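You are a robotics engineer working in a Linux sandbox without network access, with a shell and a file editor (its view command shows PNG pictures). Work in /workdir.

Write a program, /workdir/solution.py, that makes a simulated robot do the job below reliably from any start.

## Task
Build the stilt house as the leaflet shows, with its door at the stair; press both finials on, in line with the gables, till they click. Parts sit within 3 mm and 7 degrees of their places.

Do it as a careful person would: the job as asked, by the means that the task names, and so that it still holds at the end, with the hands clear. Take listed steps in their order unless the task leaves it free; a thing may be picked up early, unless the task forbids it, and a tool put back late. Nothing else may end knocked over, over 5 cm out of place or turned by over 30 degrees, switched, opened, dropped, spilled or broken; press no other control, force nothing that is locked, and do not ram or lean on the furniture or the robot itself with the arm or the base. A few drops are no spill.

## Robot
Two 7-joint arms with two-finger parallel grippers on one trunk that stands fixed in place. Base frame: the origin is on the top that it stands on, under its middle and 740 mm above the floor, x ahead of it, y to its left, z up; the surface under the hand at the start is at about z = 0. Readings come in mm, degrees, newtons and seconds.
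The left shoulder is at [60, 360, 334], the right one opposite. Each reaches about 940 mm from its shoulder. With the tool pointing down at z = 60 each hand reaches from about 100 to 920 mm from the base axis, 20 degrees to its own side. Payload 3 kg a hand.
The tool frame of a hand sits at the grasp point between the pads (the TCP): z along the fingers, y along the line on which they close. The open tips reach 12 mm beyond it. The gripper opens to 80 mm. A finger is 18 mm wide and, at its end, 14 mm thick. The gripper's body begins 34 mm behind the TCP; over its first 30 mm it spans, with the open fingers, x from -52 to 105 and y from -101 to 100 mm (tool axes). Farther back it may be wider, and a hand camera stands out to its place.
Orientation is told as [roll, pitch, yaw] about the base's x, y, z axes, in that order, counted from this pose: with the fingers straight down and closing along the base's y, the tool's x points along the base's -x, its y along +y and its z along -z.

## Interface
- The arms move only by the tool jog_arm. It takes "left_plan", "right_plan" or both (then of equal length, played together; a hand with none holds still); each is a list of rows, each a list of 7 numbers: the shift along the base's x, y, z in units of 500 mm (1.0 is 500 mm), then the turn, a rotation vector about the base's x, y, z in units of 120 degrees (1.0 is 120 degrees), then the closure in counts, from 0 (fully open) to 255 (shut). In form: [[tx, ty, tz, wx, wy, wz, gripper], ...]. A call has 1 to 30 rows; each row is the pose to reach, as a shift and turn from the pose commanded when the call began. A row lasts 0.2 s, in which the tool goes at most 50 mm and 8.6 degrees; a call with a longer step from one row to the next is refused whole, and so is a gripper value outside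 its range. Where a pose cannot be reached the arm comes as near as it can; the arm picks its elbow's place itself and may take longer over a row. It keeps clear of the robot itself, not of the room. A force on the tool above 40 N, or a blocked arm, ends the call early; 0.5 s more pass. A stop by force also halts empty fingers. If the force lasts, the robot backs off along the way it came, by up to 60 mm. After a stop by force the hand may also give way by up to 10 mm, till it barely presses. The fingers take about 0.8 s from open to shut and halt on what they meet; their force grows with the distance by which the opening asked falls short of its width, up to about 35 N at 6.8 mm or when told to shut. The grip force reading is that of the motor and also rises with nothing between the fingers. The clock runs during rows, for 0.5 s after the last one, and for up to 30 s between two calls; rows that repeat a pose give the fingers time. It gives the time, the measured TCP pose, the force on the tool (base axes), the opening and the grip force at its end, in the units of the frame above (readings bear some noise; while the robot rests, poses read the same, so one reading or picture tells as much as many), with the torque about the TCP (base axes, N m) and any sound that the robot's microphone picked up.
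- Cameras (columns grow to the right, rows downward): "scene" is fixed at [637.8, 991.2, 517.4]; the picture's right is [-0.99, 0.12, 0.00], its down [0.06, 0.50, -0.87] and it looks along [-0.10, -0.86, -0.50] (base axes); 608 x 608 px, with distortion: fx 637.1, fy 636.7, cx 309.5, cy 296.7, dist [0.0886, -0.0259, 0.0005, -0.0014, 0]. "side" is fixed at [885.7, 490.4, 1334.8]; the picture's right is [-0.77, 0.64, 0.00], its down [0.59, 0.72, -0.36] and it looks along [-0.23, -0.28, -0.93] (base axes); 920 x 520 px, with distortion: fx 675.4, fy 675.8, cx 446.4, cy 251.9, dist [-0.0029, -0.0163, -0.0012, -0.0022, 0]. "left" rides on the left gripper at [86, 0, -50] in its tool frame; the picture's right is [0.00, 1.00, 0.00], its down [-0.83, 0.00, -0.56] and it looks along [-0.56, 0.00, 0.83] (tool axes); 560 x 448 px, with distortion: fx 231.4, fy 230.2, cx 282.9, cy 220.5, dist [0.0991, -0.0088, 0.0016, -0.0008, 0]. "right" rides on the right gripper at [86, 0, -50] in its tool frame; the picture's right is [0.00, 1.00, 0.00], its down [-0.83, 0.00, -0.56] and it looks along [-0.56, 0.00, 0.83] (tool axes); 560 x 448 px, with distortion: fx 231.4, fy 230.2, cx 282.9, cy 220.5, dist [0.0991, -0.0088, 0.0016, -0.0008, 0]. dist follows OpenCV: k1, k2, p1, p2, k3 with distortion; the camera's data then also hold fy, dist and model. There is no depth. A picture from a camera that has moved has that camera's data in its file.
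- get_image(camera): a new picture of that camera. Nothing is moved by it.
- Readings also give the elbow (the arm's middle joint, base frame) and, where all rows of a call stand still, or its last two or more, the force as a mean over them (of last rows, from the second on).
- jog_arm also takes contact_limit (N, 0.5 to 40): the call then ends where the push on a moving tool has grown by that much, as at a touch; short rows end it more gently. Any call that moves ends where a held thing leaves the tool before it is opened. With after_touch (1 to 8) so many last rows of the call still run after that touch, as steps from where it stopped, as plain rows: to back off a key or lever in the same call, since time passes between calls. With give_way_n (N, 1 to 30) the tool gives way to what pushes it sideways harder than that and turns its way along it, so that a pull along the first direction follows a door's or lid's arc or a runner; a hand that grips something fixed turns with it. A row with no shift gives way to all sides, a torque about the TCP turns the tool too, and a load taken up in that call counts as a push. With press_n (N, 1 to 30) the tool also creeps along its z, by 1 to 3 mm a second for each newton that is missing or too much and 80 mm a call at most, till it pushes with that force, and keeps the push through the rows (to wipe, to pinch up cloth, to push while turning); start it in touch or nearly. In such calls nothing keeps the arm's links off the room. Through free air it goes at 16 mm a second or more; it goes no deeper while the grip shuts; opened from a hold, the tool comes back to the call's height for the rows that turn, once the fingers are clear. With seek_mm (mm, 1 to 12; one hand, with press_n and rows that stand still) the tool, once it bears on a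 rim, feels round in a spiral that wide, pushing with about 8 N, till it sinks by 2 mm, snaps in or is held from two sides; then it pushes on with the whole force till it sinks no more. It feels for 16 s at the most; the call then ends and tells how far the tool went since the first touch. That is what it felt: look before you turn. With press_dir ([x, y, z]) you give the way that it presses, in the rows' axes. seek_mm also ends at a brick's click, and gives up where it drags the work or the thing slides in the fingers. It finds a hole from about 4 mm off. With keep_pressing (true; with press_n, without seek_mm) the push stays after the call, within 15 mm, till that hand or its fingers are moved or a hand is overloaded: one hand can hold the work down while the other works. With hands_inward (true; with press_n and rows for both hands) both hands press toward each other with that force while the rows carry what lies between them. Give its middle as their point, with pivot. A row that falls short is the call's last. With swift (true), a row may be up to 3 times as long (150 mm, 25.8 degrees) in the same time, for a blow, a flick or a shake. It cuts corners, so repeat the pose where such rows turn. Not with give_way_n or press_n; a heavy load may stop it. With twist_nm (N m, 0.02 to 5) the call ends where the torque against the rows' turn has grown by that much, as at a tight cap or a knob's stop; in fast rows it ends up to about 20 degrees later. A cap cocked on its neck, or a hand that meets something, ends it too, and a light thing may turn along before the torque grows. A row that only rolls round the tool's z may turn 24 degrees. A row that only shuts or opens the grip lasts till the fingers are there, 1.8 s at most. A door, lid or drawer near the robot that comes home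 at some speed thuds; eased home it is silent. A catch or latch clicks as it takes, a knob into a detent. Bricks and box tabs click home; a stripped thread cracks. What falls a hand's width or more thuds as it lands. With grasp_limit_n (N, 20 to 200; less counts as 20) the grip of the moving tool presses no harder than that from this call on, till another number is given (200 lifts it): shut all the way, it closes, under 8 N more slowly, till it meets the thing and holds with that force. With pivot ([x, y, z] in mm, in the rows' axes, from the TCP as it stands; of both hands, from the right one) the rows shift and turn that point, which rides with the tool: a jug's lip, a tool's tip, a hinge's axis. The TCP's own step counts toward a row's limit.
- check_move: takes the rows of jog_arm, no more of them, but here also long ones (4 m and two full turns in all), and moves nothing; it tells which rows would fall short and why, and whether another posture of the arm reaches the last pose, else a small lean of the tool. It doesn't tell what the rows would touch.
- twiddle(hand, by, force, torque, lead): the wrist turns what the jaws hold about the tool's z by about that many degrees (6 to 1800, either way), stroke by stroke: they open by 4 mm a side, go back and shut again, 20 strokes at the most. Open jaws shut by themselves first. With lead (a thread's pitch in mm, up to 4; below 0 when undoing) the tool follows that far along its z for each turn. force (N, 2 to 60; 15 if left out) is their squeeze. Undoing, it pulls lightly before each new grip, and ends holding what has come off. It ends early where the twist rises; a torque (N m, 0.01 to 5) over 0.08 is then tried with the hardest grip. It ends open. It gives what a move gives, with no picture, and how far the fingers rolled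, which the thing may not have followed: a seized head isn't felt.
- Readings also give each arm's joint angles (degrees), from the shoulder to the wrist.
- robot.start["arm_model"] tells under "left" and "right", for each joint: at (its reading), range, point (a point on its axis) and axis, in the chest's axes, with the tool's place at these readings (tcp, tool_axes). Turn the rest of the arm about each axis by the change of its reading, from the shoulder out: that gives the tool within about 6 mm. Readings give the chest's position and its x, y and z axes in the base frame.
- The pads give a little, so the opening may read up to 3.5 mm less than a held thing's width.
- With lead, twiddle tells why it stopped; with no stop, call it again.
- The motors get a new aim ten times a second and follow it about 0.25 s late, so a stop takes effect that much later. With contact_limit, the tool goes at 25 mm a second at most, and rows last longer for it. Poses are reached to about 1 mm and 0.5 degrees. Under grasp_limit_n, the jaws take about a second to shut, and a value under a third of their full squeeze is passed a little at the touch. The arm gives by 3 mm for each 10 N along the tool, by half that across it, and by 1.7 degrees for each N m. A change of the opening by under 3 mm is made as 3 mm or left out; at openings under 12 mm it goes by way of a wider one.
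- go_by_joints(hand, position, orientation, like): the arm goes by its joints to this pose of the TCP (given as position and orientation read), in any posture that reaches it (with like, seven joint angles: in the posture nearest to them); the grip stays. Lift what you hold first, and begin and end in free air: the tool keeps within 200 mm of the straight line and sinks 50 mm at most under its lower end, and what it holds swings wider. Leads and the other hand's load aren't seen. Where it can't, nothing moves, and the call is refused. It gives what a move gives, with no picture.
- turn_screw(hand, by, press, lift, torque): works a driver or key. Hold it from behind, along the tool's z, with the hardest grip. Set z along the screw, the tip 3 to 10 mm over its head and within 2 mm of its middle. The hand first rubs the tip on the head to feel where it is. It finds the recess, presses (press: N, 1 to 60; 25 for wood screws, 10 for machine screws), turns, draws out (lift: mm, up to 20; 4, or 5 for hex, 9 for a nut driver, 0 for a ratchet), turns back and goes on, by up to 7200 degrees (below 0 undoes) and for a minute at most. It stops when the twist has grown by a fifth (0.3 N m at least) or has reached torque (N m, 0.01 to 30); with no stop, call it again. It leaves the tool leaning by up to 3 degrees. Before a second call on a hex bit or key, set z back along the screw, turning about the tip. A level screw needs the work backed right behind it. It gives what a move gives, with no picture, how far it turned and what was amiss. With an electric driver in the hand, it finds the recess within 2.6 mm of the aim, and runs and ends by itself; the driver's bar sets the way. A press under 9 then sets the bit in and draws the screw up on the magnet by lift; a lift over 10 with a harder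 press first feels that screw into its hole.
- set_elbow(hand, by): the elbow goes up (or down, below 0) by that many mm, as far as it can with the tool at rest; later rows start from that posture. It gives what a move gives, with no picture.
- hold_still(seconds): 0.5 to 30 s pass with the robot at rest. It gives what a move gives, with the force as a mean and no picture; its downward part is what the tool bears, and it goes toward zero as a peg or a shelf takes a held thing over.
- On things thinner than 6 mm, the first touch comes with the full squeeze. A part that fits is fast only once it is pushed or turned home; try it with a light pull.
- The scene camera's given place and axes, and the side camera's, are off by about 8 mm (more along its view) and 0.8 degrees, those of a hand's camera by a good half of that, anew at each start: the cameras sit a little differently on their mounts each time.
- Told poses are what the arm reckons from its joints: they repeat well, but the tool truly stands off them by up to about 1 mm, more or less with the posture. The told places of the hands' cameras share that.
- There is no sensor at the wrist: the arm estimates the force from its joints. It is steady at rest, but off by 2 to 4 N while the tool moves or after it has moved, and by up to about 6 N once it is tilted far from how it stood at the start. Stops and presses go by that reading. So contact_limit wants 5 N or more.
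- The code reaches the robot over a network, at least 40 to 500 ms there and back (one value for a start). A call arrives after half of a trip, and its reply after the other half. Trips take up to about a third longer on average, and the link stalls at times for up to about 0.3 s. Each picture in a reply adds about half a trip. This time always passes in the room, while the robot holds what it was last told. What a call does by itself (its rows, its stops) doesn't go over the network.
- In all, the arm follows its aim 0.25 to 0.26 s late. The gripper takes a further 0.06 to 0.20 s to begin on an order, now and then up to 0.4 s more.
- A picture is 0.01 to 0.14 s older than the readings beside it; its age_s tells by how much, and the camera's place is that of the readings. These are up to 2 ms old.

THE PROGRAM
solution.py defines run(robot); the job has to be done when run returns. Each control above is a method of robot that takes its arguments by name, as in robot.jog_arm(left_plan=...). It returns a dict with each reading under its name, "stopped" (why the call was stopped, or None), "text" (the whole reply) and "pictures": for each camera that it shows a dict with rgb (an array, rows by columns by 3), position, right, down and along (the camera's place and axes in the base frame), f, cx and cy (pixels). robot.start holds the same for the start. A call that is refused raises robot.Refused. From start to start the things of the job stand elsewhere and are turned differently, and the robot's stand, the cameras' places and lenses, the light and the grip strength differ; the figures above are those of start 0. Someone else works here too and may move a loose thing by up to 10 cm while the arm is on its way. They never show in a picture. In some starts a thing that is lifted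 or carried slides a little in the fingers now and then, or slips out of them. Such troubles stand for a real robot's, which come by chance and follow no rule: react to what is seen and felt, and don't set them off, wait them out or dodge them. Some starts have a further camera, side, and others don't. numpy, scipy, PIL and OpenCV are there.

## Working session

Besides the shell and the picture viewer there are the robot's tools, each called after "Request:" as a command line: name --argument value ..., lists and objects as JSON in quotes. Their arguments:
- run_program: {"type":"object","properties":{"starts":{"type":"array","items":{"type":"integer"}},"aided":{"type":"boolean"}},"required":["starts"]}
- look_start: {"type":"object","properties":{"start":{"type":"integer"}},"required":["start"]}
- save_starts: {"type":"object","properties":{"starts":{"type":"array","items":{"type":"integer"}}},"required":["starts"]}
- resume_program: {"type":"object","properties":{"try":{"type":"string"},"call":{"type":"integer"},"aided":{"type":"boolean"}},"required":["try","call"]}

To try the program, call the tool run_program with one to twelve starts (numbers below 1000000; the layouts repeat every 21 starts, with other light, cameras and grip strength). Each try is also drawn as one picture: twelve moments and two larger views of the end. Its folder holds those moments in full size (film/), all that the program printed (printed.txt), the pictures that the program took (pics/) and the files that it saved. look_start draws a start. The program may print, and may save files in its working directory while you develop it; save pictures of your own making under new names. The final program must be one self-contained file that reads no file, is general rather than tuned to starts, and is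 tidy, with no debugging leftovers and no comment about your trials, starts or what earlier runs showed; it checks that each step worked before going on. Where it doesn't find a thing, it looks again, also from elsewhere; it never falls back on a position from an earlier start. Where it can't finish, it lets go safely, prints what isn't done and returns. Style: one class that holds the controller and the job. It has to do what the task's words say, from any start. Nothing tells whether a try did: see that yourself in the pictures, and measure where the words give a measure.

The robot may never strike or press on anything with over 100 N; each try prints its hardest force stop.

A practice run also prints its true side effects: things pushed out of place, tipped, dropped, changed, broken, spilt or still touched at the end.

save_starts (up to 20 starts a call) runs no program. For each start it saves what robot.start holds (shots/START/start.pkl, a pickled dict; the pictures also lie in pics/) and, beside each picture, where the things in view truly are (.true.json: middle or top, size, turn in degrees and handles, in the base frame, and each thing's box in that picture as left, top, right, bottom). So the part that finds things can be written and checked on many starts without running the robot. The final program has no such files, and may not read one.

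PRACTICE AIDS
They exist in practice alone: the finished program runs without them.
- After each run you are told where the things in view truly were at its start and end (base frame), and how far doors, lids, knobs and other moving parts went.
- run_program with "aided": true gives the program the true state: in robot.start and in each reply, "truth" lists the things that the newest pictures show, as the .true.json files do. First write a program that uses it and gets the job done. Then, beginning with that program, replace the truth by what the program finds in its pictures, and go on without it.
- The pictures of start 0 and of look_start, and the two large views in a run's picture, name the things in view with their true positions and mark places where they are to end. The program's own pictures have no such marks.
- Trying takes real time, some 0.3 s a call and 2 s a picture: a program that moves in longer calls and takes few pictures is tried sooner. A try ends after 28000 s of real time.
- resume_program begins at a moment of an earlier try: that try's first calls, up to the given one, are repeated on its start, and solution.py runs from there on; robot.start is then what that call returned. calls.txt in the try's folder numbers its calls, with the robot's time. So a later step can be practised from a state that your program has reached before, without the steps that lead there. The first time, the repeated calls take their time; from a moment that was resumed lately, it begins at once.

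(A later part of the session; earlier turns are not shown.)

Request:
run_program --starts '[208,209,210,211,212,213,214,215,216,217,218,219]'

```text
start 208: the program ran to its end; ended at 1155 s after 611 calls; force stops 0; side effects: none; picture: runs/044_start208/film.png
truly, at the start (base frame, mm): garden board middle [452.0, 136.0, 9.0], turned 11.0 degrees; stilt middle [492.0, -195.0, 42.0], turned 90.0 degrees; stilt middle [444.0, -195.0, 42.0], turned 90.0 degrees; stilt middle [396.0, -195.0, 42.0], turned 90.0 degrees; stilt middle [348.0, -195.0, 42.0], turned 90.0 degrees; house floor middle [513.0, 345.0, 18.0], turned 96.0 degrees; window wall middle [458.0, -60.0, 37.0], turned 90.0 degrees; door wall middle [513.0, -60.0, 37.0], turned 90.0 degrees; gable middle [403.0, -60.0, 58.0], turned 90.0 degrees; gable middle [348.0, -60.0, 58.0], turned 90.0 degrees; tiled stair middle [546.0, 595.0, 29.0], turned -131.0 degrees; model jar middle [167.0, 576.0, 17.0], turned -120.0 degrees; house roof middle [369.0, 382.0, 45.0], turned -102.0 degrees; crossed finial middle [499.0, 507.0, 8.0], turned -16.0 degrees; crossed finial middle [222.0, 344.0, 8.0], turned 18.0 degrees; leaflet middle [207.0, 48.0, 133.0], turned 92.0 degrees
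truly, at the end (base frame, mm): garden board middle [454.0, 138.0, 9.0], turned 11.0 degrees; stilt middle [403.0, 172.0, 41.0], turned 11.0 degrees; stilt middle [489.0, 189.0, 42.0], turned -79.0 degrees; stilt middle [411.0, 131.0, 42.0], turned 101.0 degrees; stilt middle [497.0, 148.0, 42.0], turned -169.0 degrees; house floor middle [450.0, 160.0, 84.0], turned -169.0 degrees; window wall middle [443.0, 195.0, 95.0], turned -169.0 degrees; door wall middle [456.0, 125.0, 95.0], turned -169.0 degrees; gable middle [390.0, 148.0, 116.0], turned 101.0 degrees; gable middle [507.0, 171.0, 116.0], turned -79.0 degrees; tiled stair middle [465.0, 85.0, 42.0], turned 11.0 degrees; model jar middle [513.0, 87.0, 30.0], turned 57.0 degrees; house roof middle [449.0, 160.0, 151.0], turned -169.0 degrees; crossed finial middle [393.0, 149.0, 205.0], turned -169.0 degrees; crossed finial middle [505.0, 171.0, 205.0], turned 11.0 degrees
Trying again: the stilt has left the fingers.
Trying again: the stilt has slid too far in the fingers.
Trying again: the gable has left the fingers.
Trying again: the jar has left the fingers.
Trying again: the roof has left the fingers.
Trying again: the finial has left the fingers.
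END clock 1155 cpu 132 real 1675 calls 611
MISHAPS [('stilt', 1), ('stilt', 1), ('gable', 1), ('jar', 1), ('roof', 1), ('finial', 1)] OPEN []

start 209: the program ran to its end; ended at 1074 s after 571 calls; force stops 0; side effects: none; picture: runs/044_start209/film.png
truly, at the start (base frame, mm): garden board middle [557.0, 94.0, 9.0], turned 80.0 degrees; stilt middle [592.0, -245.0, 42.0], turned 90.0 degrees; stilt middle [544.0, -245.0, 42.0], turned 90.0 degrees; stilt middle [496.0, -245.0, 42.0], turned 90.0 degrees; stilt middle [448.0, -245.0, 42.0], turned 90.0 degrees; house floor middle [646.0, 300.0, 18.0], turned 27.0 degrees; window wall middle [558.0, -110.0, 37.0], turned 90.0 degrees; door wall middle [613.0, -110.0, 37.0], turned 90.0 degrees; gable middle [503.0, -110.0, 58.0], turned 90.0 degrees; gable middle [448.0, -110.0, 58.0], turned 90.0 degrees; tiled stair middle [671.0, 521.0, 29.0], turned -2.0 degrees; model jar middle [367.0, 478.0, 17.0], turned -84.0 degrees; house roof middle [469.0, 336.0, 45.0], turned 86.0 degrees; crossed finial middle [519.0, 512.0, 8.0], turned 58.0 degrees; crossed finial middle [633.0, 435.0, 8.0], turned -29.0 degrees; leaflet middle [242.0, 156.0, 133.0], turned 86.0 degrees
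truly, at the end (base frame, mm): garden board middle [557.0, 94.0, 9.0], turned 80.0 degrees; stilt middle [506.0, 58.0, 42.0], turned 81.0 degrees; stilt middle [521.0, 145.0, 42.0], turned 80.0 degrees; stilt middle [548.0, 51.0, 42.0], turned 80.0 degrees; stilt middle [562.0, 138.0, 42.0], turned -100.0 degrees; house floor middle [535.0, 98.0, 84.0], turned -100.0 degrees; window wall middle [500.0, 104.0, 95.0], turned 80.0 degrees; door wall middle [570.0, 93.0, 95.0], turned 80.0 degrees; gable middle [545.0, 157.0, 116.0], turned 171.0 degrees; gable middle [525.0, 40.0, 116.0], turned -10.0 degrees; tiled stair middle [610.0, 85.0, 42.0], turned 81.0 degrees; model jar middle [625.0, 130.0, 30.0], turned 142.0 degrees; house roof middle [535.0, 98.0, 151.0], turned -100.0 degrees; crossed finial middle [545.0, 154.0, 205.0], turned 81.0 degrees; crossed finial middle [526.0, 42.0, 205.0], turned 80.0 degrees; leaflet middle [242.0, 156.0, 133.0], turned 86.0 degrees
Trying again: the gable has left the fingers.
Trying again: the roof is not where it was.
Trying again: the roof has left the fingers.
Trying again: the roof has left the fingers.
Trying again: the finial has left the fingers.
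END clock 1074 cpu 121 real 1551 calls 571
MISHAPS [('gable', 1), ('roof', 3), ('finial', 1)] OPEN []

start 210: the program ran to its end; ended at 1005 s after 560 calls; force stops 0; side effects: none; picture: runs/044_start210/film.png
truly, at the start (base frame, mm): garden board middle [557.0, 97.0, 9.0], turned -162.0 degrees; stilt middle [592.0, -245.0, 42.0], turned 90.0 degrees; stilt middle [544.0, -245.0, 42.0], turned 90.0 degrees; stilt middle [496.0, -245.0, 42.0], turned 90.0 degrees; stilt middle [448.0, -245.0, 42.0], turned 90.0 degrees; house floor middle [618.0, 347.0, 18.0], turned 59.0 degrees; window wall middle [558.0, -110.0, 37.0], turned 90.0 degrees; door wall middle [613.0, -110.0, 37.0], turned 90.0 degrees; gable middle [503.0, -110.0, 58.0], turned 90.0 degrees; gable middle [448.0, -110.0, 58.0], turned 90.0 degrees; tiled stair middle [703.0, 481.0, 29.0], turned 53.0 degrees; model jar middle [622.0, 570.0, 17.0], turned -62.0 degrees; house roof middle [447.0, 314.0, 45.0], turned 90.0 degrees; crossed finial middle [426.0, 436.0, 8.0], turned -115.0 degrees; crossed finial middle [316.0, 353.0, 8.0], turned 172.0 degrees; leaflet middle [224.0, 53.0, 133.0], turned 102.0 degrees
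truly, at the end (base frame, mm): garden board middle [557.0, 97.0, 9.0], turned -162.0 degrees; stilt middle [613.0, 69.0, 41.0], turned 108.0 degrees; stilt middle [529.0, 41.0, 42.0], turned 108.0 degrees; stilt middle [599.0, 109.0, 42.0], turned 18.0 degrees; stilt middle [516.0, 81.0, 42.0], turned 18.0 degrees; house floor middle [564.0, 75.0, 84.0], turned 19.0 degrees; window wall middle [576.0, 42.0, 95.0], turned 19.0 degrees; door wall middle [553.0, 109.0, 95.0], turned 19.0 degrees; gable middle [620.0, 94.0, 116.0], turned 109.0 degrees; gable middle [508.0, 56.0, 116.0], turned 109.0 degrees; tiled stair middle [540.0, 148.0, 42.0], turned -162.0 degrees; model jar middle [492.0, 141.0, 30.0], turned -55.0 degrees; house roof middle [566.0, 76.0, 151.0], turned 19.0 degrees; crossed finial middle [620.0, 94.0, 205.0], turned 17.0 degrees; crossed finial middle [512.0, 58.0, 205.0], turned -161.0 degrees
Trying again: the jar has left the fingers.
Trying again: the stair has left the fingers.
Trying again: the roof has left the fingers.
Trying again: the finial has left the fingers.
END clock 1005 cpu 123 real 1490 calls 560
MISHAPS [('jar', 1), ('stair', 1), ('roof', 1), ('finial', 1)] OPEN []

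start 211: the program ran to its end; ended at 740 s after 364 calls; force stops 0; side effects: none; picture: runs/044_start211/film.png
truly, at the start (base frame, mm): garden board middle [519.0, 75.0, 9.0], turned -91.0 degrees; stilt middle [592.0, -245.0, 42.0], turned 90.0 degrees; stilt middle [544.0, -245.0, 42.0], turned 90.0 degrees; stilt middle [496.0, -245.0, 42.0], turned 90.0 degrees; stilt middle [448.0, -245.0, 42.0], turned 90.0 degrees; house floor middle [644.0, 276.0, 18.0], turned -1.0 degrees; window wall middle [558.0, -110.0, 37.0], turned 90.0 degrees; door wall middle [613.0, -110.0, 37.0], turned 90.0 degrees; gable middle [503.0, -110.0, 58.0], turned 90.0 degrees; gable middle [448.0, -110.0, 58.0], turned 90.0 degrees; tiled stair middle [445.0, 569.0, 29.0], turned 52.0 degrees; model jar middle [323.0, 386.0, 17.0], turned -50.0 degrees; house roof middle [464.0, 355.0, 45.0], turned 79.0 degrees; crossed finial middle [638.0, 508.0, 8.0], turned 103.0 degrees; crossed finial middle [324.0, 461.0, 8.0], turned -37.0 degrees; leaflet middle [236.0, -9.0, 133.0], turned 104.0 degrees
truly, at the end (base frame, mm): garden board middle [519.0, 75.0, 9.0], turned -91.0 degrees; stilt middle [564.0, 118.0, 42.0], turned 89.0 degrees; stilt middle [563.0, 30.0, 42.0], turned 89.0 degrees; stilt middle [521.0, 31.0, 42.0], turned -1.0 degrees; stilt middle [522.0, 119.0, 42.0], turned 89.0 degrees; house floor middle [542.0, 75.0, 84.0], turned -91.0 degrees; window wall middle [577.0, 74.0, 95.0], turned 89.0 degrees; door wall middle [506.0, 76.0, 95.0], turned 89.0 degrees; gable middle [543.0, 134.0, 116.0], turned 179.0 degrees; gable middle [541.0, 15.0, 116.0], turned -1.0 degrees; tiled stair middle [445.0, 569.0, 29.0], turned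 52.0 degrees; model jar middle [615.0, 396.0, 14.0], turned 68.0 degrees; house roof middle [464.0, 355.0, 45.0], turned 79.0 degrees; crossed finial middle [638.0, 508.0, 8.0], turned 103.0 degrees; crossed finial middle [324.0, 461.0, 8.0], turned -37.0 degrees
Trying again: the stilt has left the fingers.
Trying again: the jar has left the fingers.
Trying again: the jar had to be tipped over.
Not done, since the jar is not found again. Not in place: jar, stair, roof, finial, finial.
END clock 740 cpu 119 real 1082 calls 364
MISHAPS [('stilt', 1), ('jar', 2)] OPEN ['jar', 'stair', 'roof', 'finial', 'finial']

start 212: the program ran to its end; ended at 1249 s after 679 calls; force stops 0; side effects: none; picture: runs/044_start212/film.png
truly, at the start (base frame, mm): garden board middle [596.0, 84.0, 9.0], turned -177.0 degrees; stilt middle [592.0, -245.0, 42.0], turned 90.0 degrees; stilt middle [544.0, -245.0, 42.0], turned 90.0 degrees; stilt middle [496.0, -245.0, 42.0], turned 90.0 degrees; stilt middle [448.0, -245.0, 42.0], turned 90.0 degrees; house floor middle [454.0, 576.0, 18.0], turned -166.0 degrees; window wall middle [558.0, -110.0, 37.0], turned 90.0 degrees; door wall middle [613.0, -110.0, 37.0], turned 90.0 degrees; gable middle [503.0, -110.0, 58.0], turned 90.0 degrees; gable middle [448.0, -110.0, 58.0], turned 90.0 degrees; tiled stair middle [680.0, 506.0, 29.0], turned -171.0 degrees; model jar middle [328.0, 324.0, 17.0], turned -153.0 degrees; house roof middle [488.0, 315.0, 45.0], turned -12.0 degrees; crossed finial middle [683.0, 262.0, 8.0], turned 32.0 degrees; crossed finial middle [658.0, 414.0, 8.0], turned -72.0 degrees
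truly, at the end (base frame, mm): garden board middle [596.0, 84.0, 9.0], turned -178.0 degrees; stilt middle [640.0, 84.0, 42.0], turned -88.0 degrees; stilt middle [642.0, 42.0, 41.0], turned 92.0 degrees; stilt middle [554.0, 38.0, 42.0], turned -88.0 degrees; stilt middle [552.0, 80.0, 41.0], turned -178.0 degrees; house floor middle [597.0, 61.0, 84.0], turned -177.0 degrees; window wall middle [599.0, 26.0, 95.0], turned 3.0 degrees; door wall middle [596.0, 96.0, 95.0], turned 3.0 degrees; gable middle [657.0, 64.0, 116.0], turned 93.0 degrees; gable middle [538.0, 58.0, 116.0], turned 93.0 degrees; tiled stair middle [594.0, 137.0, 42.0], turned -178.0 degrees; model jar middle [547.0, 144.0, 30.0], turned -141.0 degrees; house roof middle [599.0, 61.0, 151.0], turned 3.0 degrees; crossed finial middle [542.0, 58.0, 205.0], turned 2.0 degrees; crossed finial middle [656.0, 64.0, 205.0], turned 3.0 degrees
Trying again: the stilt has left the fingers.
Trying again: the stilt has left the fingers.
Trying again: the window wall has left the fingers.
Trying again: the jar has left the fingers.
Trying again: the stair has left the fingers.
Trying again: the roof has left the fingers.
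Trying again: the finial has left the fingers.
Trying again: the finial had to be laid down as it hung.
END clock 1249 cpu 146 real 1715 calls 679
MISHAPS [('stilt', 1), ('stilt', 1), ('window wall', 1), ('jar', 1), ('stair', 1), ('roof', 1), ('finial', 2)] OPEN []

start 213: the program ran to its end; ended at 759 s after 335 calls; force stops 0; side effects: hut gable0 on the floor; picture: runs/044_start213/film.png
truly, at the start (base frame, mm): garden board middle [603.0, 128.0, 9.0], turned 84.0 degrees; stilt middle [592.0, -195.0, 42.0], turned 90.0 degrees; stilt middle [544.0, -195.0, 42.0], turned 90.0 degrees; stilt middle [496.0, -195.0, 42.0], turned 90.0 degrees; stilt middle [448.0, -195.0, 42.0], turned 90.0 degrees; house floor middle [551.0, 334.0, 18.0], turned -14.0 degrees; window wall middle [558.0, -60.0, 37.0], turned 90.0 degrees; door wall middle [613.0, -60.0, 37.0], turned 90.0 degrees; gable middle [503.0, -60.0, 58.0], turned 90.0 degrees; gable middle [448.0, -60.0, 58.0], turned 90.0 degrees; tiled stair middle [382.0, 311.0, 29.0], turned 20.0 degrees; model jar middle [481.0, 495.0, 17.0], turned -77.0 degrees; house roof middle [630.0, 564.0, 45.0], turned -63.0 degrees; crossed finial middle [366.0, 497.0, 8.0], turned -11.0 degrees; crossed finial middle [382.0, 195.0, 8.0], turned -4.0 degrees; leaflet middle [220.0, 58.0, 133.0], turned 83.0 degrees
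truly, at the end (base frame, mm): garden board middle [606.0, 130.0, 9.0], turned 83.0 degrees; stilt middle [557.0, 92.0, 42.0], turned -97.0 degrees; stilt middle [568.0, 179.0, 42.0], turned 83.0 degrees; stilt middle [599.0, 87.0, 42.0], turned 83.0 degrees; stilt middle [610.0, 174.0, 42.0], turned -97.0 degrees; house floor middle [584.0, 133.0, 84.0], turned -97.0 degrees; window wall middle [549.0, 137.0, 95.0], turned 83.0 degrees; door wall middle [619.0, 129.0, 95.0], turned 83.0 degrees; gable middle [1224.0, -510.0, -705.0], turned -38.0 degrees; gable middle [448.0, -60.0, 58.0], turned 90.0 degrees; tiled stair middle [449.0, 420.0, 29.0], turned 81.0 degrees; model jar middle [481.0, 495.0, 17.0], turned -77.0 degrees; house roof middle [630.0, 564.0, 45.0], turned -63.0 degrees; crossed finial middle [366.0, 497.0, 8.0], turned -11.0 degrees; crossed finial middle [449.0, 571.0, 8.0], turned -4.0 degrees
Trying again: the gable has left the fingers.
Trying again: the gable cannot be gripped.
Trying again: the gable cannot be gripped.
Trying again: the gable cannot be gripped.
Trying again: the gable cannot be gripped.
Not done, since the gable cannot be gripped. Not in place: gable, gable, jar, stair, roof, finial, finial.
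END clock 759 cpu 451 real 1394 calls 335
MISHAPS [('gable', 21)] OPEN ['gable', 'gable', 'jar', 'stair', 'roof', 'finial', 'finial']

start 214: the program ran to its end; ended at 694 s after 362 calls; force stops 0; side effects: hut finial0 on the floor; picture: runs/044_start214/film.png
truly, at the start (base frame, mm): garden board middle [577.0, 110.0, 9.0], turned -11.0 degrees; stilt middle [592.0, -245.0, 42.0], turned 90.0 degrees; stilt middle [544.0, -245.0, 42.0], turned 90.0 degrees; stilt middle [496.0, -245.0, 42.0], turned 90.0 degrees; stilt middle [448.0, -245.0, 42.0], turned 90.0 degrees; house floor middle [611.0, 331.0, 18.0], turned 85.0 degrees; window wall middle [558.0, -110.0, 37.0], turned 90.0 degrees; door wall middle [613.0, -110.0, 37.0], turned 90.0 degrees; gable middle [503.0, -110.0, 58.0], turned 90.0 degrees; gable middle [448.0, -110.0, 58.0], turned 90.0 degrees; tiled stair middle [572.0, 469.0, 29.0], turned -18.0 degrees; model jar middle [709.0, 332.0, 17.0], turned -131.0 degrees; house roof middle [410.0, 343.0, 45.0], turned 175.0 degrees; crossed finial middle [701.0, 388.0, 8.0], turned 153.0 degrees; crossed finial middle [513.0, 588.0, 8.0], turned -95.0 degrees; leaflet middle [216.0, 4.0, 133.0], turned 105.0 degrees
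truly, at the end (base frame, mm): garden board middle [580.0, 111.0, 9.0], turned -12.0 degrees; stilt middle [546.0, 163.0, 42.0], turned 78.0 degrees; stilt middle [632.0, 145.0, 42.0], turned -102.0 degrees; stilt middle [538.0, 122.0, 42.0], turned 169.0 degrees; stilt middle [624.0, 104.0, 42.0], turned 168.0 degrees; house floor middle [584.0, 133.0, 84.0], turned -11.0 degrees; window wall middle [591.0, 168.0, 95.0], turned 169.0 degrees; door wall middle [578.0, 98.0, 95.0], turned 169.0 degrees; gable middle [526.0, 144.0, 116.0], turned -101.0 degrees; gable middle [643.0, 122.0, 116.0], turned -101.0 degrees; tiled stair middle [695.0, 405.0, 16.0], turned 75.0 degrees; model jar middle [614.0, 41.0, 30.0], turned -178.0 degrees; house roof middle [410.0, 343.0, 45.0], turned 175.0 degrees; crossed finial middle [1289.0, -32.0, -730.0], turned 26.0 degrees; crossed finial middle [513.0, 588.0, 8.0], turned -95.0 degrees
Trying again: the floor has left the fingers.
Trying again: the stair has left the fingers.
Not done, since the finial is not found again. Not in place: stair, roof, finial, finial.
END clock 694 cpu 81 real 973 calls 362
MISHAPS [('floor', 1), ('stair', 1)] OPEN ['stair', 'roof', 'finial', 'finial']

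start 215: the program ran to its end; ended at 595 s after 291 calls; force stops 0; side effects: hut jar on the floor; picture: runs/044_start215/film.png
truly, at the start (base frame, mm): garden board middle [531.0, 60.0, 9.0], turned 90.0 degrees; stilt middle [592.0, -245.0, 42.0], turned 90.0 degrees; stilt middle [544.0, -245.0, 42.0], turned 90.0 degrees; stilt middle [496.0, -245.0, 42.0], turned 90.0 degrees; stilt middle [448.0, -245.0, 42.0], turned 90.0 degrees; house floor middle [653.0, 346.0, 18.0], turned 79.0 degrees; window wall middle [558.0, -110.0, 37.0], turned 90.0 degrees; door wall middle [613.0, -110.0, 37.0], turned 90.0 degrees; gable middle [503.0, -110.0, 58.0], turned 90.0 degrees; gable middle [448.0, -110.0, 58.0], turned 90.0 degrees; tiled stair middle [500.0, 511.0, 29.0], turned -151.0 degrees; model jar middle [711.0, 218.0, 17.0], turned -113.0 degrees; house roof middle [455.0, 342.0, 45.0], turned -44.0 degrees; crossed finial middle [325.0, 384.0, 8.0], turned 99.0 degrees; crossed finial middle [631.0, 493.0, 8.0], turned -87.0 degrees; leaflet middle [198.0, 64.0, 133.0], turned 100.0 degrees
truly, at the end (base frame, mm): garden board middle [531.0, 60.0, 9.0], turned 90.0 degrees; stilt middle [487.0, 16.0, 42.0], turned 90.0 degrees; stilt middle [487.0, 104.0, 42.0], turned 91.0 degrees; stilt middle [529.0, 16.0, 42.0], turned 91.0 degrees; stilt middle [528.0, 104.0, 42.0], turned -90.0 degrees; house floor middle [508.0, 60.0, 84.0], turned -90.0 degrees; window wall middle [473.0, 60.0, 95.0], turned 90.0 degrees; door wall middle [544.0, 61.0, 95.0], turned 90.0 degrees; gable middle [508.0, 1.0, 116.0], turned 0.0 degrees; gable middle [508.0, 120.0, 116.0], turned 180.0 degrees; tiled stair middle [500.0,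 511.0, 29.0], turned -151.0 degrees; model jar middle [815.0, 4.0, -726.0], turned -101.0 degrees; house roof middle [455.0, 342.0, 45.0], turned -44.0 degrees; crossed finial middle [325.0, 384.0, 8.0], turned 99.0 degrees; crossed finial middle [631.0, 493.0, 8.0], turned -87.0 degrees
Trying again: the jar has left the fingers.
Not done, since the jar is not found again. Not in place: jar, stair, roof, finial, finial.
END clock 595 cpu 65 real 870 calls 291
MISHAPS [('jar', 1)] OPEN ['jar', 'stair', 'roof', 'finial', 'finial']

start 216: the program ran to its end; ended at 759 s after 360 calls; force stops 0; side effects: hut jar on the floor; picture: runs/044_start216/film.png
truly, at the start (base frame, mm): garden board middle [586.0, 79.0, 9.0], turned -169.0 degrees; stilt middle [592.0, -245.0, 42.0], turned 90.0 degrees; stilt middle [544.0, -245.0, 42.0], turned 90.0 degrees; stilt middle [496.0, -245.0, 42.0], turned 90.0 degrees; stilt middle [448.0, -245.0, 42.0], turned 90.0 degrees; house floor middle [684.0, 516.0, 18.0], turned -82.0 degrees; window wall middle [558.0, -110.0, 37.0], turned 90.0 degrees; door wall middle [613.0, -110.0, 37.0], turned 90.0 degrees; gable middle [503.0, -110.0, 58.0], turned 90.0 degrees; gable middle [448.0, -110.0, 58.0], turned 90.0 degrees; tiled stair middle [528.0, 481.0, 29.0], turned -158.0 degrees; model jar middle [514.0, 418.0, 17.0], turned 89.0 degrees; house roof middle [464.0, 290.0, 45.0], turned -177.0 degrees; crossed finial middle [422.0, 17.0, 8.0], turned -169.0 degrees; crossed finial middle [611.0, 390.0, 8.0], turned -107.0 degrees; leaflet middle [215.0, 10.0, 133.0], turned 86.0 degrees
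truly, at the end (base frame, mm): garden board middle [586.0, 80.0, 9.0], turned -169.0 degrees; stilt middle [544.0, 70.0, 42.0], turned -169.0 degrees; stilt middle [638.0, 46.0, 42.0], turned 101.0 degrees; stilt middle [552.0, 29.0, 42.0], turned 101.0 degrees; stilt middle [630.0, 87.0, 42.0], turned -169.0 degrees; house floor middle [591.0, 58.0, 84.0], turned 11.0 degrees; window wall middle [598.0, 24.0, 95.0], turned 11.0 degrees; door wall middle [585.0, 93.0, 95.0], turned 11.0 degrees; gable middle [650.0, 70.0, 116.0], turned 101.0 degrees; gable middle [533.0, 47.0, 116.0], turned 102.0 degrees; tiled stair middle [528.0, 481.0, 29.0], turned -158.0 degrees; model jar middle [322.0, 291.0, -723.0], turned -22.0 degrees; house roof middle [464.0, 290.0, 45.0], turned -177.0 degrees; crossed finial middle [422.0, 17.0, 8.0], turned -169.0 degrees; crossed finial middle [611.0, 390.0, 8.0], turned -107.0 degrees
Trying again: the stilt has left the fingers.
Trying again: the stilt may have been laid down askew.
Trying again: the jar has left the fingers.
Not done, since the jar is not found again. Not in place: jar, stair, roof, finial, finial.
END clock 759 cpu 92 real 1143 calls 360
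MISHAPS [('stilt', 1), ('stilt', 1), ('jar', 1)] OPEN ['jar', 'stair', 'roof', 'finial', 'finial']

start 217: the program ran to its end; ended at 2051 s after 878 calls; force stops 0; side effects: hut finial0 is still touched; picture: runs/044_start217/film.png
truly, at the start (base frame, mm): garden board middle [494.0, 95.0, 9.0], turned 63.0 degrees; stilt middle [592.0, -245.0, 42.0], turned 90.0 degrees; stilt middle [544.0, -245.0, 42.0], turned 90.0 degrees; stilt middle [496.0, -245.0, 42.0], turned 90.0 degrees; stilt middle [448.0, -245.0, 42.0], turned 90.0 degrees; house floor middle [645.0, 379.0, 18.0], turned -86.0 degrees; window wall middle [558.0, -110.0, 37.0], turned 90.0 degrees; door wall middle [613.0, -110.0, 37.0], turned 90.0 degrees; gable middle [503.0, -110.0, 58.0], turned 90.0 degrees; gable middle [448.0, -110.0, 58.0], turned 90.0 degrees; tiled stair middle [634.0, 512.0, 29.0], turned -115.0 degrees; model jar middle [667.0, 185.0, 17.0], turned -29.0 degrees; house roof middle [489.0, 322.0, 45.0], turned 92.0 degrees; crossed finial middle [511.0, 567.0, 8.0], turned -172.0 degrees; crossed finial middle [525.0, 476.0, 8.0], turned -149.0 degrees; leaflet middle [205.0, 83.0, 133.0], turned 91.0 degrees
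truly, at the end (base frame, mm): garden board middle [495.0, 94.0, 9.0], turned 63.0 degrees; stilt middle [436.0, 74.0, 41.0], turned 63.0 degrees; stilt middle [475.0, 153.0, 41.0], turned 63.0 degrees; stilt middle [513.0, 134.0, 42.0], turned -27.0 degrees; stilt middle [473.0, 56.0, 42.0], turned 63.0 degrees; house floor middle [474.0, 105.0, 84.0], turned 64.0 degrees; window wall middle [442.0, 120.0, 95.0], turned 64.0 degrees; door wall middle [506.0, 89.0, 95.0], turned 64.0 degrees; gable middle [449.0, 51.0, 116.0], turned -26.0 degrees; gable middle [500.0, 159.0, 117.0], turned -26.0 degrees; tiled stair middle [543.0, 69.0, 42.0], turned 63.0 degrees; model jar middle [572.0, 107.0, 30.0], turned -174.0 degrees; house roof middle [475.0, 106.0, 151.0], turned 65.0 degrees; crossed finial middle [499.0, 158.0, 207.0], turned -126.0 degrees; crossed finial middle [450.0, 55.0, 205.0], turned -115.0 degrees; leaflet middle [204.0, 81.0, 133.0], turned 92.0 degrees
Trying again: the stilt has left the fingers.
Trying again: the stilt is not where it was.
Trying again: the stilt does not go in.
Trying again: the stilt has left the fingers.
Trying again: the stilt may have been laid down askew.
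Trying again: the floor has left the fingers.
Trying again: the floor has left the fingers.
Trying again: the jar is not where it was.
Trying again: the jar has left the fingers.
Trying again: the finial has left the fingers.
Trying again: row 1 steps farther than a row can; nothing moved.
Trying again: the left hand finds no way.
Trying again: no hand can turn the finial.
Trying again: no hand can turn the finial.
Trying again: the left hand finds no way.
Trying again: no hand can turn the finial.
Trying again: no hand can turn the finial.
Trying again: the left hand finds no way.
Trying again: no hand can turn the finial.
Trying again: no hand can turn the finial.
Trying again: the left hand finds no way.
Trying again: no hand can turn the finial.
Trying again: no hand can turn the finial.
Trying again: the left hand finds no way.
Trying again: no hand can turn the finial.
Trying again: no hand can turn the finial.
Trying again: the left hand finds no way.
Trying again: no hand can turn the finial.
Not done, since no hand can turn the finial. Not in place: finial.
END clock 2051 cpu 371 real 3146 calls 877
MISHAPS [('stilt', 2), ('stilt', 3), ('floor', 2), ('jar', 2), ('finial', 20)] OPEN ['finial']

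start 218: the program ran to its end; ended at 1348 s after 683 calls; force stops 1, the hardest at 40 N; side effects: none; picture: runs/044_start218/film.png
truly, at the start (base frame, mm): garden board middle [581.0, 100.0, 9.0], turned -127.0 degrees; stilt middle [592.0, -245.0, 42.0], turned 90.0 degrees; stilt middle [544.0, -245.0, 42.0], turned 90.0 degrees; stilt middle [496.0, -245.0, 42.0], turned 90.0 degrees; stilt middle [448.0, -245.0, 42.0], turned 90.0 degrees; house floor middle [317.0, 461.0, 18.0], turned 9.0 degrees; window wall middle [558.0, -110.0, 37.0], turned 90.0 degrees; door wall middle [613.0, -110.0, 37.0], turned 90.0 degrees; gable middle [503.0, -110.0, 58.0], turned 90.0 degrees; gable middle [448.0, -110.0, 58.0], turned 90.0 degrees; tiled stair middle [514.0, 536.0, 29.0], turned -136.0 degrees; model jar middle [377.0, 145.0, 17.0], turned -135.0 degrees; house roof middle [445.0, 323.0, 45.0], turned -176.0 degrees; crossed finial middle [657.0, 489.0, 8.0], turned 13.0 degrees; crossed finial middle [279.0, 351.0, 8.0], turned 109.0 degrees; leaflet middle [200.0, 84.0, 133.0], turned 91.0 degrees
truly, at the end (base frame, mm): garden board middle [581.0, 101.0, 9.0], turned -127.0 degrees; stilt middle [643.0, 110.0, 41.0], turned 53.0 degrees; stilt middle [591.0, 39.0, 41.0], turned 53.0 degrees; stilt middle [610.0, 135.0, 42.0], turned 53.0 degrees; stilt middle [557.0, 64.0, 42.0], turned 53.0 degrees; house floor middle [601.0, 87.0, 84.0], turned 53.0 degrees; window wall middle [629.0, 65.0, 95.0], turned -127.0 degrees; door wall middle [572.0, 108.0, 95.0], turned 53.0 degrees; gable middle [565.0, 39.0, 116.0], turned -37.0 degrees; gable middle [636.0, 134.0, 116.0], turned 143.0 degrees; tiled stair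 middle [538.0, 133.0, 42.0], turned -127.0 degrees; model jar middle [504.0, 101.0, 30.0], turned -31.0 degrees; house roof middle [600.0, 87.0, 151.0], turned -127.0 degrees; crossed finial middle [635.0, 133.0, 205.0], turned 53.0 degrees; crossed finial middle [566.0, 41.0, 205.0], turned -127.0 degrees
Trying again: the window wall has left the fingers.
Trying again: the window wall had to be drawn out.
Trying again: the window wall had to be drawn out.
Trying again: the window wall had to be drawn out.
Trying again: the gable has left the fingers.
Trying again: the stair has left the fingers.
Trying again: the stair is not where it was.
Trying again: the stair is not where it was.
Trying again: the roof has left the fingers.
END clock 1348 cpu 146 real 1781 calls 683
MISHAPS [('window wall', 4), ('gable', 1), ('stair', 3), ('roof', 1)] OPEN []

start 219: the program ran to its end; ended at 1137 s after 550 calls; force stops 0; side effects: none; picture: runs/044_start219/film.png
truly, at the start (base frame, mm): garden board middle [598.0, 88.0, 9.0], turned 96.0 degrees; stilt middle [592.0, -245.0, 42.0], turned 90.0 degrees; stilt middle [544.0, -245.0, 42.0], turned 90.0 degrees; stilt middle [496.0, -245.0, 42.0], turned 90.0 degrees; stilt middle [448.0, -245.0, 42.0], turned 90.0 degrees; house floor middle [610.0, 314.0, 18.0], turned 100.0 degrees; window wall middle [558.0, -110.0, 37.0], turned 90.0 degrees; door wall middle [613.0, -110.0, 37.0], turned 90.0 degrees; gable middle [503.0, -110.0, 58.0], turned 90.0 degrees; gable middle [448.0, -110.0, 58.0], turned 90.0 degrees; tiled stair middle [636.0, 434.0, 29.0], turned -66.0 degrees; model jar middle [432.0, 256.0, 17.0], turned -46.0 degrees; house roof middle [401.0, 414.0, 45.0], turned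 176.0 degrees; crossed finial middle [558.0, 496.0, 8.0], turned -91.0 degrees; crossed finial middle [519.0, 399.0, 8.0], turned 92.0 degrees; leaflet middle [220.0, 77.0, 133.0], turned 77.0 degrees
truly, at the end (base frame, mm): garden board middle [600.0, 90.0, 9.0], turned 96.0 degrees; stilt middle [561.0, 42.0, 41.0], turned 96.0 degrees; stilt middle [593.0, 134.0, 41.0], turned -84.0 degrees; stilt middle [552.0, 130.0, 42.0], turned -84.0 degrees; stilt middle [602.0, 46.0, 42.0], turned -84.0 degrees; house floor middle [577.0, 88.0, 84.0], turned 96.0 degrees; window wall middle [542.0, 84.0, 95.0], turned 96.0 degrees; door wall middle [612.0, 91.0, 95.0], turned 96.0 degrees; gable middle [584.0, 29.0, 116.0], turned 6.0 degrees; gable middle [571.0, 146.0, 116.0], turned -174.0 degrees; tiled stair middle [653.0, 96.0, 42.0], turned 96.0 degrees; model jar middle [656.0, 143.0, 30.0], turned -72.0 degrees; house roof middle [577.0, 88.0, 151.0], turned 96.0 degrees; crossed finial middle [571.0, 145.0, 205.0], turned 97.0 degrees; crossed finial middle [583.0, 31.0, 205.0], turned 97.0 degrees
Trying again: the stilt has left the fingers.
Trying again: the gable has left the fingers.
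Trying again: the stair has left the fingers.
Trying again: the stair cannot be gripped.
Trying again: the finial has left the fingers.
Trying again: the finial has slid too far in the fingers.
END clock 1137 cpu 125 real 1557 calls 550
MISHAPS [('stilt', 1), ('gable', 1), ('stair', 5), ('finial', 2)] OPEN []
```

```bash
cd /workdir; grep -n -B14 -A12 "steps farther" runs/044_start217/log.txt | head -n 44 | cut -c1-170; echo =====; grep -n -A30 "jar has left" runs/044_start211/log.txt | cut -c1-150; for s in 213 214 215 216; do echo == $s; grep -A1 "DROP" runs/044_start$s/log.txt | tail -n 2 | cut -c1-150; done
```

```text
292- plan left c80 w16 lean 42/40 open 36/32
293- [826] confirm m0.83 [-0.3 -0.2 -0.2] [-0.  -0.  -0.1]
294- [834] load m0.73/0.73 s1 [-0.4  0.6  0.7] [-0.   0.1 -0.4] base [ 0.2  0.3 -0.1] [0.1 0.  0. ] vis [128, 75]
295- [837] load m0.74/0.72 s1 [ 0.3 -0.1 -0.3] [ 0.2 -0.3  0.3] base [ 0.1  0.1 -0. ] [ 0. -0.  0.] vis [130, 73]
296- lower -0.3 F [ 0.8  0.6 -0.3] off [-0.1 -0.4 -0.4]
297-  roof slip [ 0.1  0.2 -0. ]
298- [843] seat m0.65 [-0.1 -0.4  1.7] [ -0.    0.2 -79.8]
299-== finial 13 @call 843 t=1808
300- plan left c5 w4 lean 0/0 open 24/20
301-  roof slip [ 0.1  0.1 -0. ]
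302- [853] seat m0.71 [ 0.1 -0.1  1.1] [ -0.1  -0.4 -79.9]
303-   [857] jog_arm stopped=None left hand out of reach, approached as far as the arm can: row 10 (row 10: joint 2, 7 at its end (1 is at the shoulder); short by 1.0 mm 
304-   [858] jog_arm stopped=None left hand out of reach, approached as far as the arm can: row 1 (row 1: joint 2, 7 at its end (1 is at the shoulder); short by 1.0 mm an
305- press 8 F [ 0.  -0.4 -1.1] [-0.5  1.6  0.2] 3.8 False z 214.8
306:   [858] REFUSED jog_arm row 1 steps farther than a row can; nothing moved
307:Trying again: row 1 steps farther than a row can; nothing moved.
308-== finial 13 @call 858 t=1852
309-Trying again: the left hand finds no way.
310-== finial 13 @call 860 t=1877
311-Trying again: no hand can turn the finial.
312-== finial 13 @call 860 t=1877
313-Trying again: no hand can turn the finial.
314-== finial 13 @call 860 t=1877
315-Trying again: the left hand finds no way.
316-== finial 13 @call 862 t=1899
317-Trying again: no hand can turn the finial.
318-== finial 13 @call 862 t=1899
319-Trying again: no hand can turn the finial.
=====
89:Trying again: the jar has left the fingers.
90-   find level=True 0.33 (array([259., 430.,  16.]), [-0.0, -0.0, 1.0])
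91-   find level=False 0.47 (array([257., 430.,  15.]), [-0.0, 0.03, -1.0])
92-  [303] best place jar m0.47 views 3 [257.3 429.9  15.4] [-0.0, 0.03, -1.0]
93-   find level=True 0.47 (array([257., 430.,  15.]), [-0.01, 0.03, -1.0])
94-   find level=False 0.46 (array([257., 430.,  15.]), [0.02, 0.01, -1.0])
95-  [306] best place jar m0.47 views 3 [256.8 430.2  15.2] [-0.01, 0.03, -1.0]
96-  check roof 0.66/1194 fini 0.69/292
97-== jar 9 @call 306 t=582
98- plan left c89 w29 lean 49/25 open 49/45
99- [310] confirm m0.57 [ 0.9 -0.2  0.1] [ 0. -0. -0.]
100- [320] load m0.39/0.35 s5 [2.3 0.9 3.8] [ -0.3 -14.8   0.3] base None vis [104]
101-   [322] jog_arm stopped=stopped in row 9 (left hand): the force on the tool changed by as much as was asked; the commanded pose now lies on the r
102- lower 3.1 F [-0.7 -0.7  2. ] off [ 0.  -0.6  3.2]
103- put down [616.2 398.   20.1]
104- [324] MISS jar by lose m0.35 at [630.  390.   15.8] 
105-Trying again: the jar had to be tipped over.
106-   find level=True 0.28 (array([617., 398.,  16.]), [-0.09, -0.96, -0.26])
107-   find level=False 0.31 (array([614., 397.,  16.]), [-0.33, 0.03, -0.94])
108-  [333] best place jar m0.31 views 3 [613.7 396.7  15.7] [-0.33, 0.03, -0.94]
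109-   find level=True 0.28 (array([614., 397.,  16.]), [-0.33, 0.02, -0.94])
110-   find level=False 0.26 (array([615., 399.,  15.]), [-0.19, 0.27, -0.94])
111-  [338] best place jar m0.28 views 5 [613.9 397.1  15.7] [-0.33, 0.02, -0.94]
112-   find level=True 0.36 (array([616., 397.,  16.]), [0.51, -0.82, -0.26])
113-   find level=False 0.30 (array([618., 393.,  14.]), [-0.07, -0.09, -0.99])
114-  [344] best place jar m0.36 views 6 [615.8 396.9  15.6] [0.51, -0.82, -0.26]
115-   find level=True 0.32 (array([616., 397.,  15.]), [0.43, -0.86, -0.26])
116-   find level=False 0.35 (array([616., 398.,  16.]), [0.58, -0.64, -0.5])
117-  [350] best place jar m0.35 views 5 [616.  397.5  15.6] [0.58, -0.64, -0.5]
118-   find level=True 0.39 (array([616., 396.,  15.]), [0.7, -0.66, -0.26])
119-   find level=False 0.36 (array([617., 395.,  17.]), [-0.07, 0.07, -1.0])
== 213
DROP injected at call 220 [561.  36. 225.]
 [221] MISS gable by lose m0.53 at [560.9  35.8 197. ] held
== 214
DROP injected at call 321 [574. 472. 227.]
 [322] MISS stair by lose m0.84 at [572.3 468.8 214.7] held
== 215
DROP injected at call 259 [670. 175. 171.]
 [260] MISS jar by lose m0.60 at [671.1 173.  159.5] held
== 216
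DROP injected at call 328 [542. 261. 170.]
 [329] MISS jar by lose m0.58 at [544.1 260.3 159.4] held
```

```bash
cd /workdir/dev; rm -f ../v/a.png; grep "best place jar" ../runs/044_start211/log.txt | tail -n 2 | cut -c1-100; python - <<'EOF'
from sn import *
run,R,SN=records('044_start211')
print(sorted({(s[2]['call'],s[1]) for s in SN if s[2]['call']>330 and not s[1].startswith('pre')}))
ims=[];L=[]
for call in (338,350):
    c=[s for s in SN if s[2]['call']==call and not s[1].startswith('pre')]
    b,V,T=snap(R,c[0]); b.things=b.without(b.things,T)+T
    for v in V[:3]:
        for d in (0,1): ims.append(draw(b,v,T,crop=T,size=200,pad=8,dots=d)); L.append(f'{call} {b.merit(T[0],[v]):.2f}' if d else '')
mosaic(ims,'/workdir/v/a.png',cols=6,labels=L)
EOF
python - <<'EOF'
import sys; sys.path.insert(0,'/workdir/dev')
from rp import *
run,R,SN=records('044_start217')
for k in range(849,861):
    n,kw,rep=R[k]
    if n!='get_image': print(k,n,list(kw)[:2],np.round(rep['left_position']),np.round(rep['left_orientation']),np.round(rep['left_joint angles']))
print(R[0][2]['arm_model']['left']['range'])
EOF
```

```text
  [356] best place jar m0.39 views 9 [615.9 396.4  15.5] [0.7, -0.66, -0.26]
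  [361] best place jar m0.32 views 5 [615.4 396.6  15.3] [0.7, -0.66, -0.26]
[(333, 'search_about'), (338, 'search_about'), (344, 'search_about'), (350, 'search_about'), (356, 'search_about'), (361, 'search_about')]
849 jog_arm ['left_plan'] [500. 156. 310.] [ 0. -8. 37.] [ 23. -11.   4. 135.  -8.  52.  68.]
850 jog_arm ['left_plan'] [500. 154. 247.] [-0. -0. 74.] [ 20.  -4.   5. 137.  -0.  47.  99.]
851 jog_arm ['right_plan'] [500. 154. 247.] [-0. -0. 74.] [ 20.  -4.   5. 137.  -0.  47.  99.]
854 jog_arm ['left_plan'] [501. 156. 246.] [-0.  1. 74.] [ 20.  -4.   5. 137.   1.  46.  98.]
855 jog_arm ['left_plan', 'contact_limit'] [499. 155. 215.] [-0.  0. 74.] [ 20.  -1.   5. 139.   0.  42.  98.]
856 jog_arm ['left_plan'] [499. 155. 215.] [-0.  0. 74.] [ 20.  -1.   5. 139.   0.  42.  98.]
857 jog_arm ['left_plan'] [499. 157. 215.] [ -0.   0. 144.] [-74. -98.  75. 132.  87. 106. 119.]
858 jog_arm ['left_plan', 'press_n'] [499. 158. 215.] [ -0.   0. 144.] [-74. -98.  75. 132.  87. 106. 118.]
859 jog_arm ['right_plan'] [499. 158. 215.] [ -0.   0. 144.] [-74. -98.  76. 132.  87. 106. 118.]
860 jog_arm ['right_plan'] [499. 158. 215.] [ -0.   0. 144.] [-74. -98.  76. 132.  87. 106. 118.]
[[-164.0, 164.0], [-99.0, 99.0], [-164.0, 164.0], [6.0, 174.0], [-164.0, 164.0], [-33.0, 179.0], [-209.0, 119.0]]
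```

View /workdir/v/a.png

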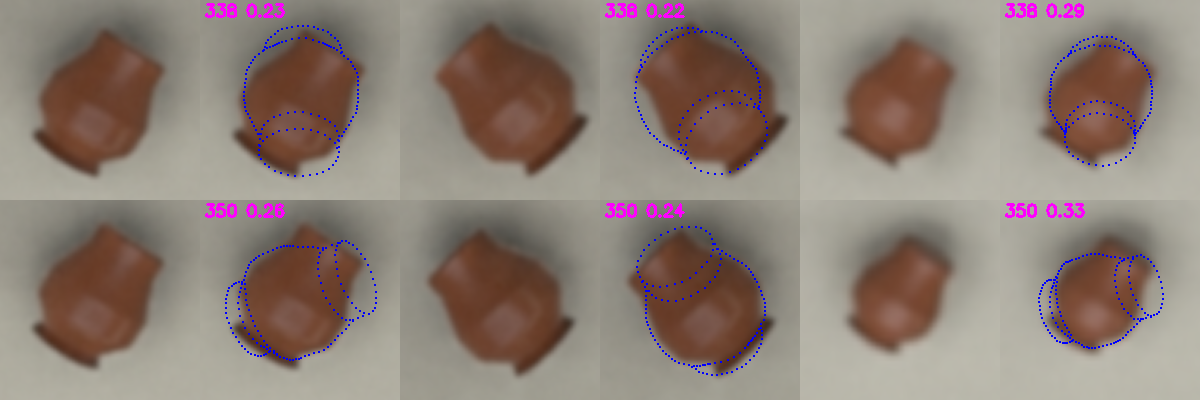

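```bash
cd /workdir/dev; cat > t24.py <<'EOF'
from rp import *
np.set_printoptions(precision=2,suppress=True)
run,R,SN=records('044_start211')
for call in (338,350):
    c=[s for s in SN if s[2]['call']==call and not s[1].startswith('pre')]
    b,V,(t,)=snap(R,c[0]); b.things=b.without(b.things,[t]); mid=b.middle(t); sh=t.shape
    D=[b.depths(v,b.things) for v in V]; res=[]
    for yaw in range(0,360,20):
        for tilt in (70,90,110):
            T=b.pose((*mid[:2],14.5),(0,0,yaw))@b.pose(turn=(0,tilt,0))@b.pose(-sh.middle); x=b.make_thing('jar',T)
            b.fit([b.changed(v) for v in V],[([x],b.spread(3,6))],(3,2,2,1.5)); res.append((b.merit(x,V),x.pose))
    res.sort(key=lambda r:-r[0])
    for m,T in res[:3]+[(b.merit(t,V),t.pose)]:
        print(call,f'{m:.2f}',T[:3,2],b.carry(T,sh.middle),[round(float(b.scores(sh,T[None],V,D,l)[0]),2) for l in(0,1)])
    for k in range(4):
        t0=time.time(); x,m=b.find('jar',V,b.fallen_rests(sh),(mid,40),False); print('  find',f'{m:.2f}',x.pose[:3,2],[round(float(b.scores(sh,x.pose[None],V,D,l)[0]),2) for l in(0,1)],f'{time.time()-t0:.1f}s')
print(len(sh.edges),len(sh.skin))
EOF
python t24.py; sed -n 1,112p ../src/p2_shapes.py | grep -n "edges\|def " 
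```

```text
338 0.46 [ 0.77 -0.55  0.32] [614.92 396.42  13.8 ] [0.58, 0.46]
338 0.40 [ 0.79 -0.61  0.1 ] [614.53 396.94  13.76] [0.6, 0.47]
338 0.33 [ 0.72 -0.62 -0.33] [614.62 396.99  14.23] [0.57, 0.43]
338 0.27 [-0.34  0.03 -0.94] [613.76 396.9   15.66] [0.63, 0.47]
  find 0.27 [ 0.03  0.   -1.  ] [0.63, 0.45] 1.5s
  find 0.39 [ 0.84 -0.53  0.14] [0.6, 0.52] 1.5s
  find 0.52 [ 0.81 -0.54  0.21] [0.6, 0.52] 1.5s
  find 0.46 [ 0.82 -0.56  0.16] [0.61, 0.51] 1.5s
350 0.50 [ 0.78 -0.55  0.3 ] [615.95 396.7   13.7 ] [0.59, 0.51]
350 0.43 [ 0.85 -0.43  0.3 ] [615.82 396.64  13.56] [0.6, 0.51]
350 0.35 [ 0.48 -0.8  -0.37] [616.22 397.12  14.07] [0.58, 0.45]
350 0.31 [ 0.52 -0.81 -0.28] [615.89 396.97  14.88] [0.55, 0.43]
  find 0.33 [ 0.86 -0.38 -0.33] [0.61, 0.48] 1.5s
  find 0.55 [ 0.81 -0.53  0.25] [0.61, 0.56] 1.4s
  find 0.54 [ 0.81 -0.52  0.27] [0.58, 0.55] 1.4s
  find 0.54 [ 0.81 -0.54  0.25] [0.61, 0.56] 1.4s
752 300
3:    def make_shape(self, solids, paint, lines=(), step=1.5, symmetry=1, hooks=(), **facts):
4:        """Samples the edges and the skin of a union of convex solids.
13:        edges, skin = [], []
16:            edges.append(self.outer_edges(hull, others, step))
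20:            edges += [self.edge_samples(a, b, normal, normal, step) for a, b in zip(outline, ends)]
21:        edges, skin = (self.random.permutation(np.vstack(rows)) for rows in (edges, skin))
28:        return Record(planes=planes, edges=edges, skin=skin[spots], colours=colours[spots], corners=corners,
29:                      cloud=np.float32(np.vstack([corners, edges[:, :3], skin[:, :3]]).T.copy()),
34:    def edge_samples(self, start, end, normal, other_normal, step):
41:    def covered(self, solids, points):
46:    def outer_edges(self, hull, others, step):
47:        """A solid's edges, without those that are buried or where a face goes on flat."""
64:    def some_faces(self, hull, count):
70:    def outer_skin(self, hull, others, step):
78:    def make_shapes(self):
86:    def rack_shape(self, length, width, height):
91:    def on_top(self, outlines, height, up=1.0):
95:    def on_both_faces(self, outlines):
100:    def board_shape(self):
107:        def paint(point, normal):
```

```bash
cd /workdir/dev; grep -n "play" ../src/p5_views.py; cat > t25.py <<'EOF'
from rp import *
np.set_printoptions(precision=2,suppress=True)
run,R,SN=records('044_start211')
for call in (333,338,344,350,361):
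    c=[s for s in SN if s[2]['call']==call and not s[1].startswith('pre')]
    for play in (0,0.5):
        b,V,(t,)=snap(R,c[0]); b.things=b.without(b.things,[t]); out=[]
        for k in range(5):
            W=[b.changed(v,play=play) for v in V]; t0=time.time()
            x,m=b.best_place(b.changed(t),W,40); out.append(f'{m:.2f}'+'*'*int(x.pose[:3,2]@(.8,-.54,.25)>.95))
        print(call,len(V),play,*out,f'{time.time()-t0:.1f}s',flush=True)
EOF
python t25.py
```

```text
11:        arm.view = Record(arm=arm, told=told, tool=arm.tool, offset=np.eye(4), play=0.0, maps=None,
195:        its play, and the cameras of the arms in eyes may move on their mounts.
200:        spreads += [self.spread(view.play, view.play / 6) for view in views]
333 3 0 0.33 0.34 0.35 0.30 0.32 1.8s
333 3 0.5 0.34 0.35 0.36 0.30 0.29 1.8s
338 5 0 0.51* 0.28 0.49* 0.28 0.28 3.4s
338 5 0.5 0.33 0.28 0.59* 0.29 0.28 3.7s
344 6 0 0.34 0.36 0.35 0.36 0.35 4.4s
344 6 0.5 0.35 0.37 0.35 0.37 0.35 4.2s
350 5 0 0.54* 0.55* 0.53* 0.54* 0.54* 3.3s
350 5 0.5 0.56* 0.55* 0.35 0.35 0.58* 3.6s
361 5 0 0.34 0.36 0.36 0.35 0.37 3.6s
361 5 0.5 0.55* 0.37 0.37 0.39 0.38 3.5s
```

```bash
cd /workdir/dev; cat > t25.py <<'EOF'
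from rp import *
import types
np.set_printoptions(precision=2,suppress=True)
run,R,SN=records('044_start211'); B=type(snap(R,[s for s in SN if s[2]['call']==333][-1])[0])
def alike(self, shape, pose, poses):
    shifts = norm((poses - pose)[:, :3] @ np.append(shape.middle, 1), axis=1)
    axes = [2, 2] if len(shape.twins) > 4 else [0, 1, 2]
    return (shifts < 4 + 0.08 * shape.radius) & (norm((poses - pose)[:, :3, axes], axis=(1, 2)) < 0.7)
def nd(stages):
    def narrow_down(self, shape, poses, views, things, spread, brood=40):
        depths = [self.depths(view, things) for view in views]
        for level, count, scale in stages:
            if len(poses):
                scores = np.concatenate([self.scores(shape, part, views, depths, level) for part in np.array_split(poses, len(poses) // 500 + 1)])
                poses = self.best_poses(shape, poses, scores, count)
            if len(poses) and scale:
                middles = np.repeat(poses @ self.pose(shape.middle), brood, axis=0)
                poses = np.vstack([poses, self.scattered(middles, spread * scale) @ self.pose(-shape.middle)])
        return poses
    return narrow_down
a0=B.alike
VAR={'axis':(alike,((0,30,1),(0,20,.6),(0,12,.35),(1,8,.17),(1,4,0))),'axis+fine':(alike,((0,30,1),(0,20,.6),(1,12,.35),(1,8,.17),(1,4,0)))}
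for name in sys.argv[1:]:
  B.alike,B.narrow_down=VAR[name][0],nd(VAR[name][1])
  for call in (333,338,344,350,361):
    c=[s for s in SN if s[2]['call']==call and not s[1].startswith('pre')]
    b,V,(t,)=snap(R,c[0]); b.things=b.without(b.things,[t]); out=[]
    for k in range(6):
        W=[b.changed(v) for v in V]; t0=time.time()
        x,m=b.best_place(b.changed(t),W,40); out.append(f'{m:.2f}'+'*'*int(x.pose[:3,2]@(.8,-.54,.25)>.95))
    print(name,call,len(V),*out,f'{time.time()-t0:.1f}s',flush=True)
EOF
export OMP_NUM_THREADS=1 OPENBLAS_NUM_THREADS=1; python t25.py axis > /tmp/o1 & python t25.py axis+fine > /tmp/o2; wait; cat /tmp/o1 /tmp/o2
```

```text
axis 333 3 0.35 0.36 0.34 0.35 0.29 0.36 1.9s
axis 338 5 0.28 0.49* 0.49* 0.36 0.35 0.36 4.0s
axis 344 6 0.35 0.37 0.35 0.52* 0.34 0.32 4.8s
axis 350 5 0.52* 0.52* 0.53* 0.54* 0.53* 0.53* 3.8s
axis 361 5 0.51* 0.39 0.38 0.35 0.53* 0.37 3.9s
axis+fine 333 3 0.49* 0.53* 0.52* 0.44 0.54* 0.43* 2.0s
axis+fine 338 5 0.53* 0.50* 0.52* 0.52* 0.50* 0.48* 4.3s
axis+fine 344 6 0.51* 0.35 0.53* 0.52* 0.34 0.54* 4.9s
axis+fine 350 5 0.55* 0.53* 0.53* 0.54* 0.54* 0.54* 3.9s
axis+fine 361 5 0.50* 0.53* 0.37 0.50* 0.40 0.53* 3.9s
```

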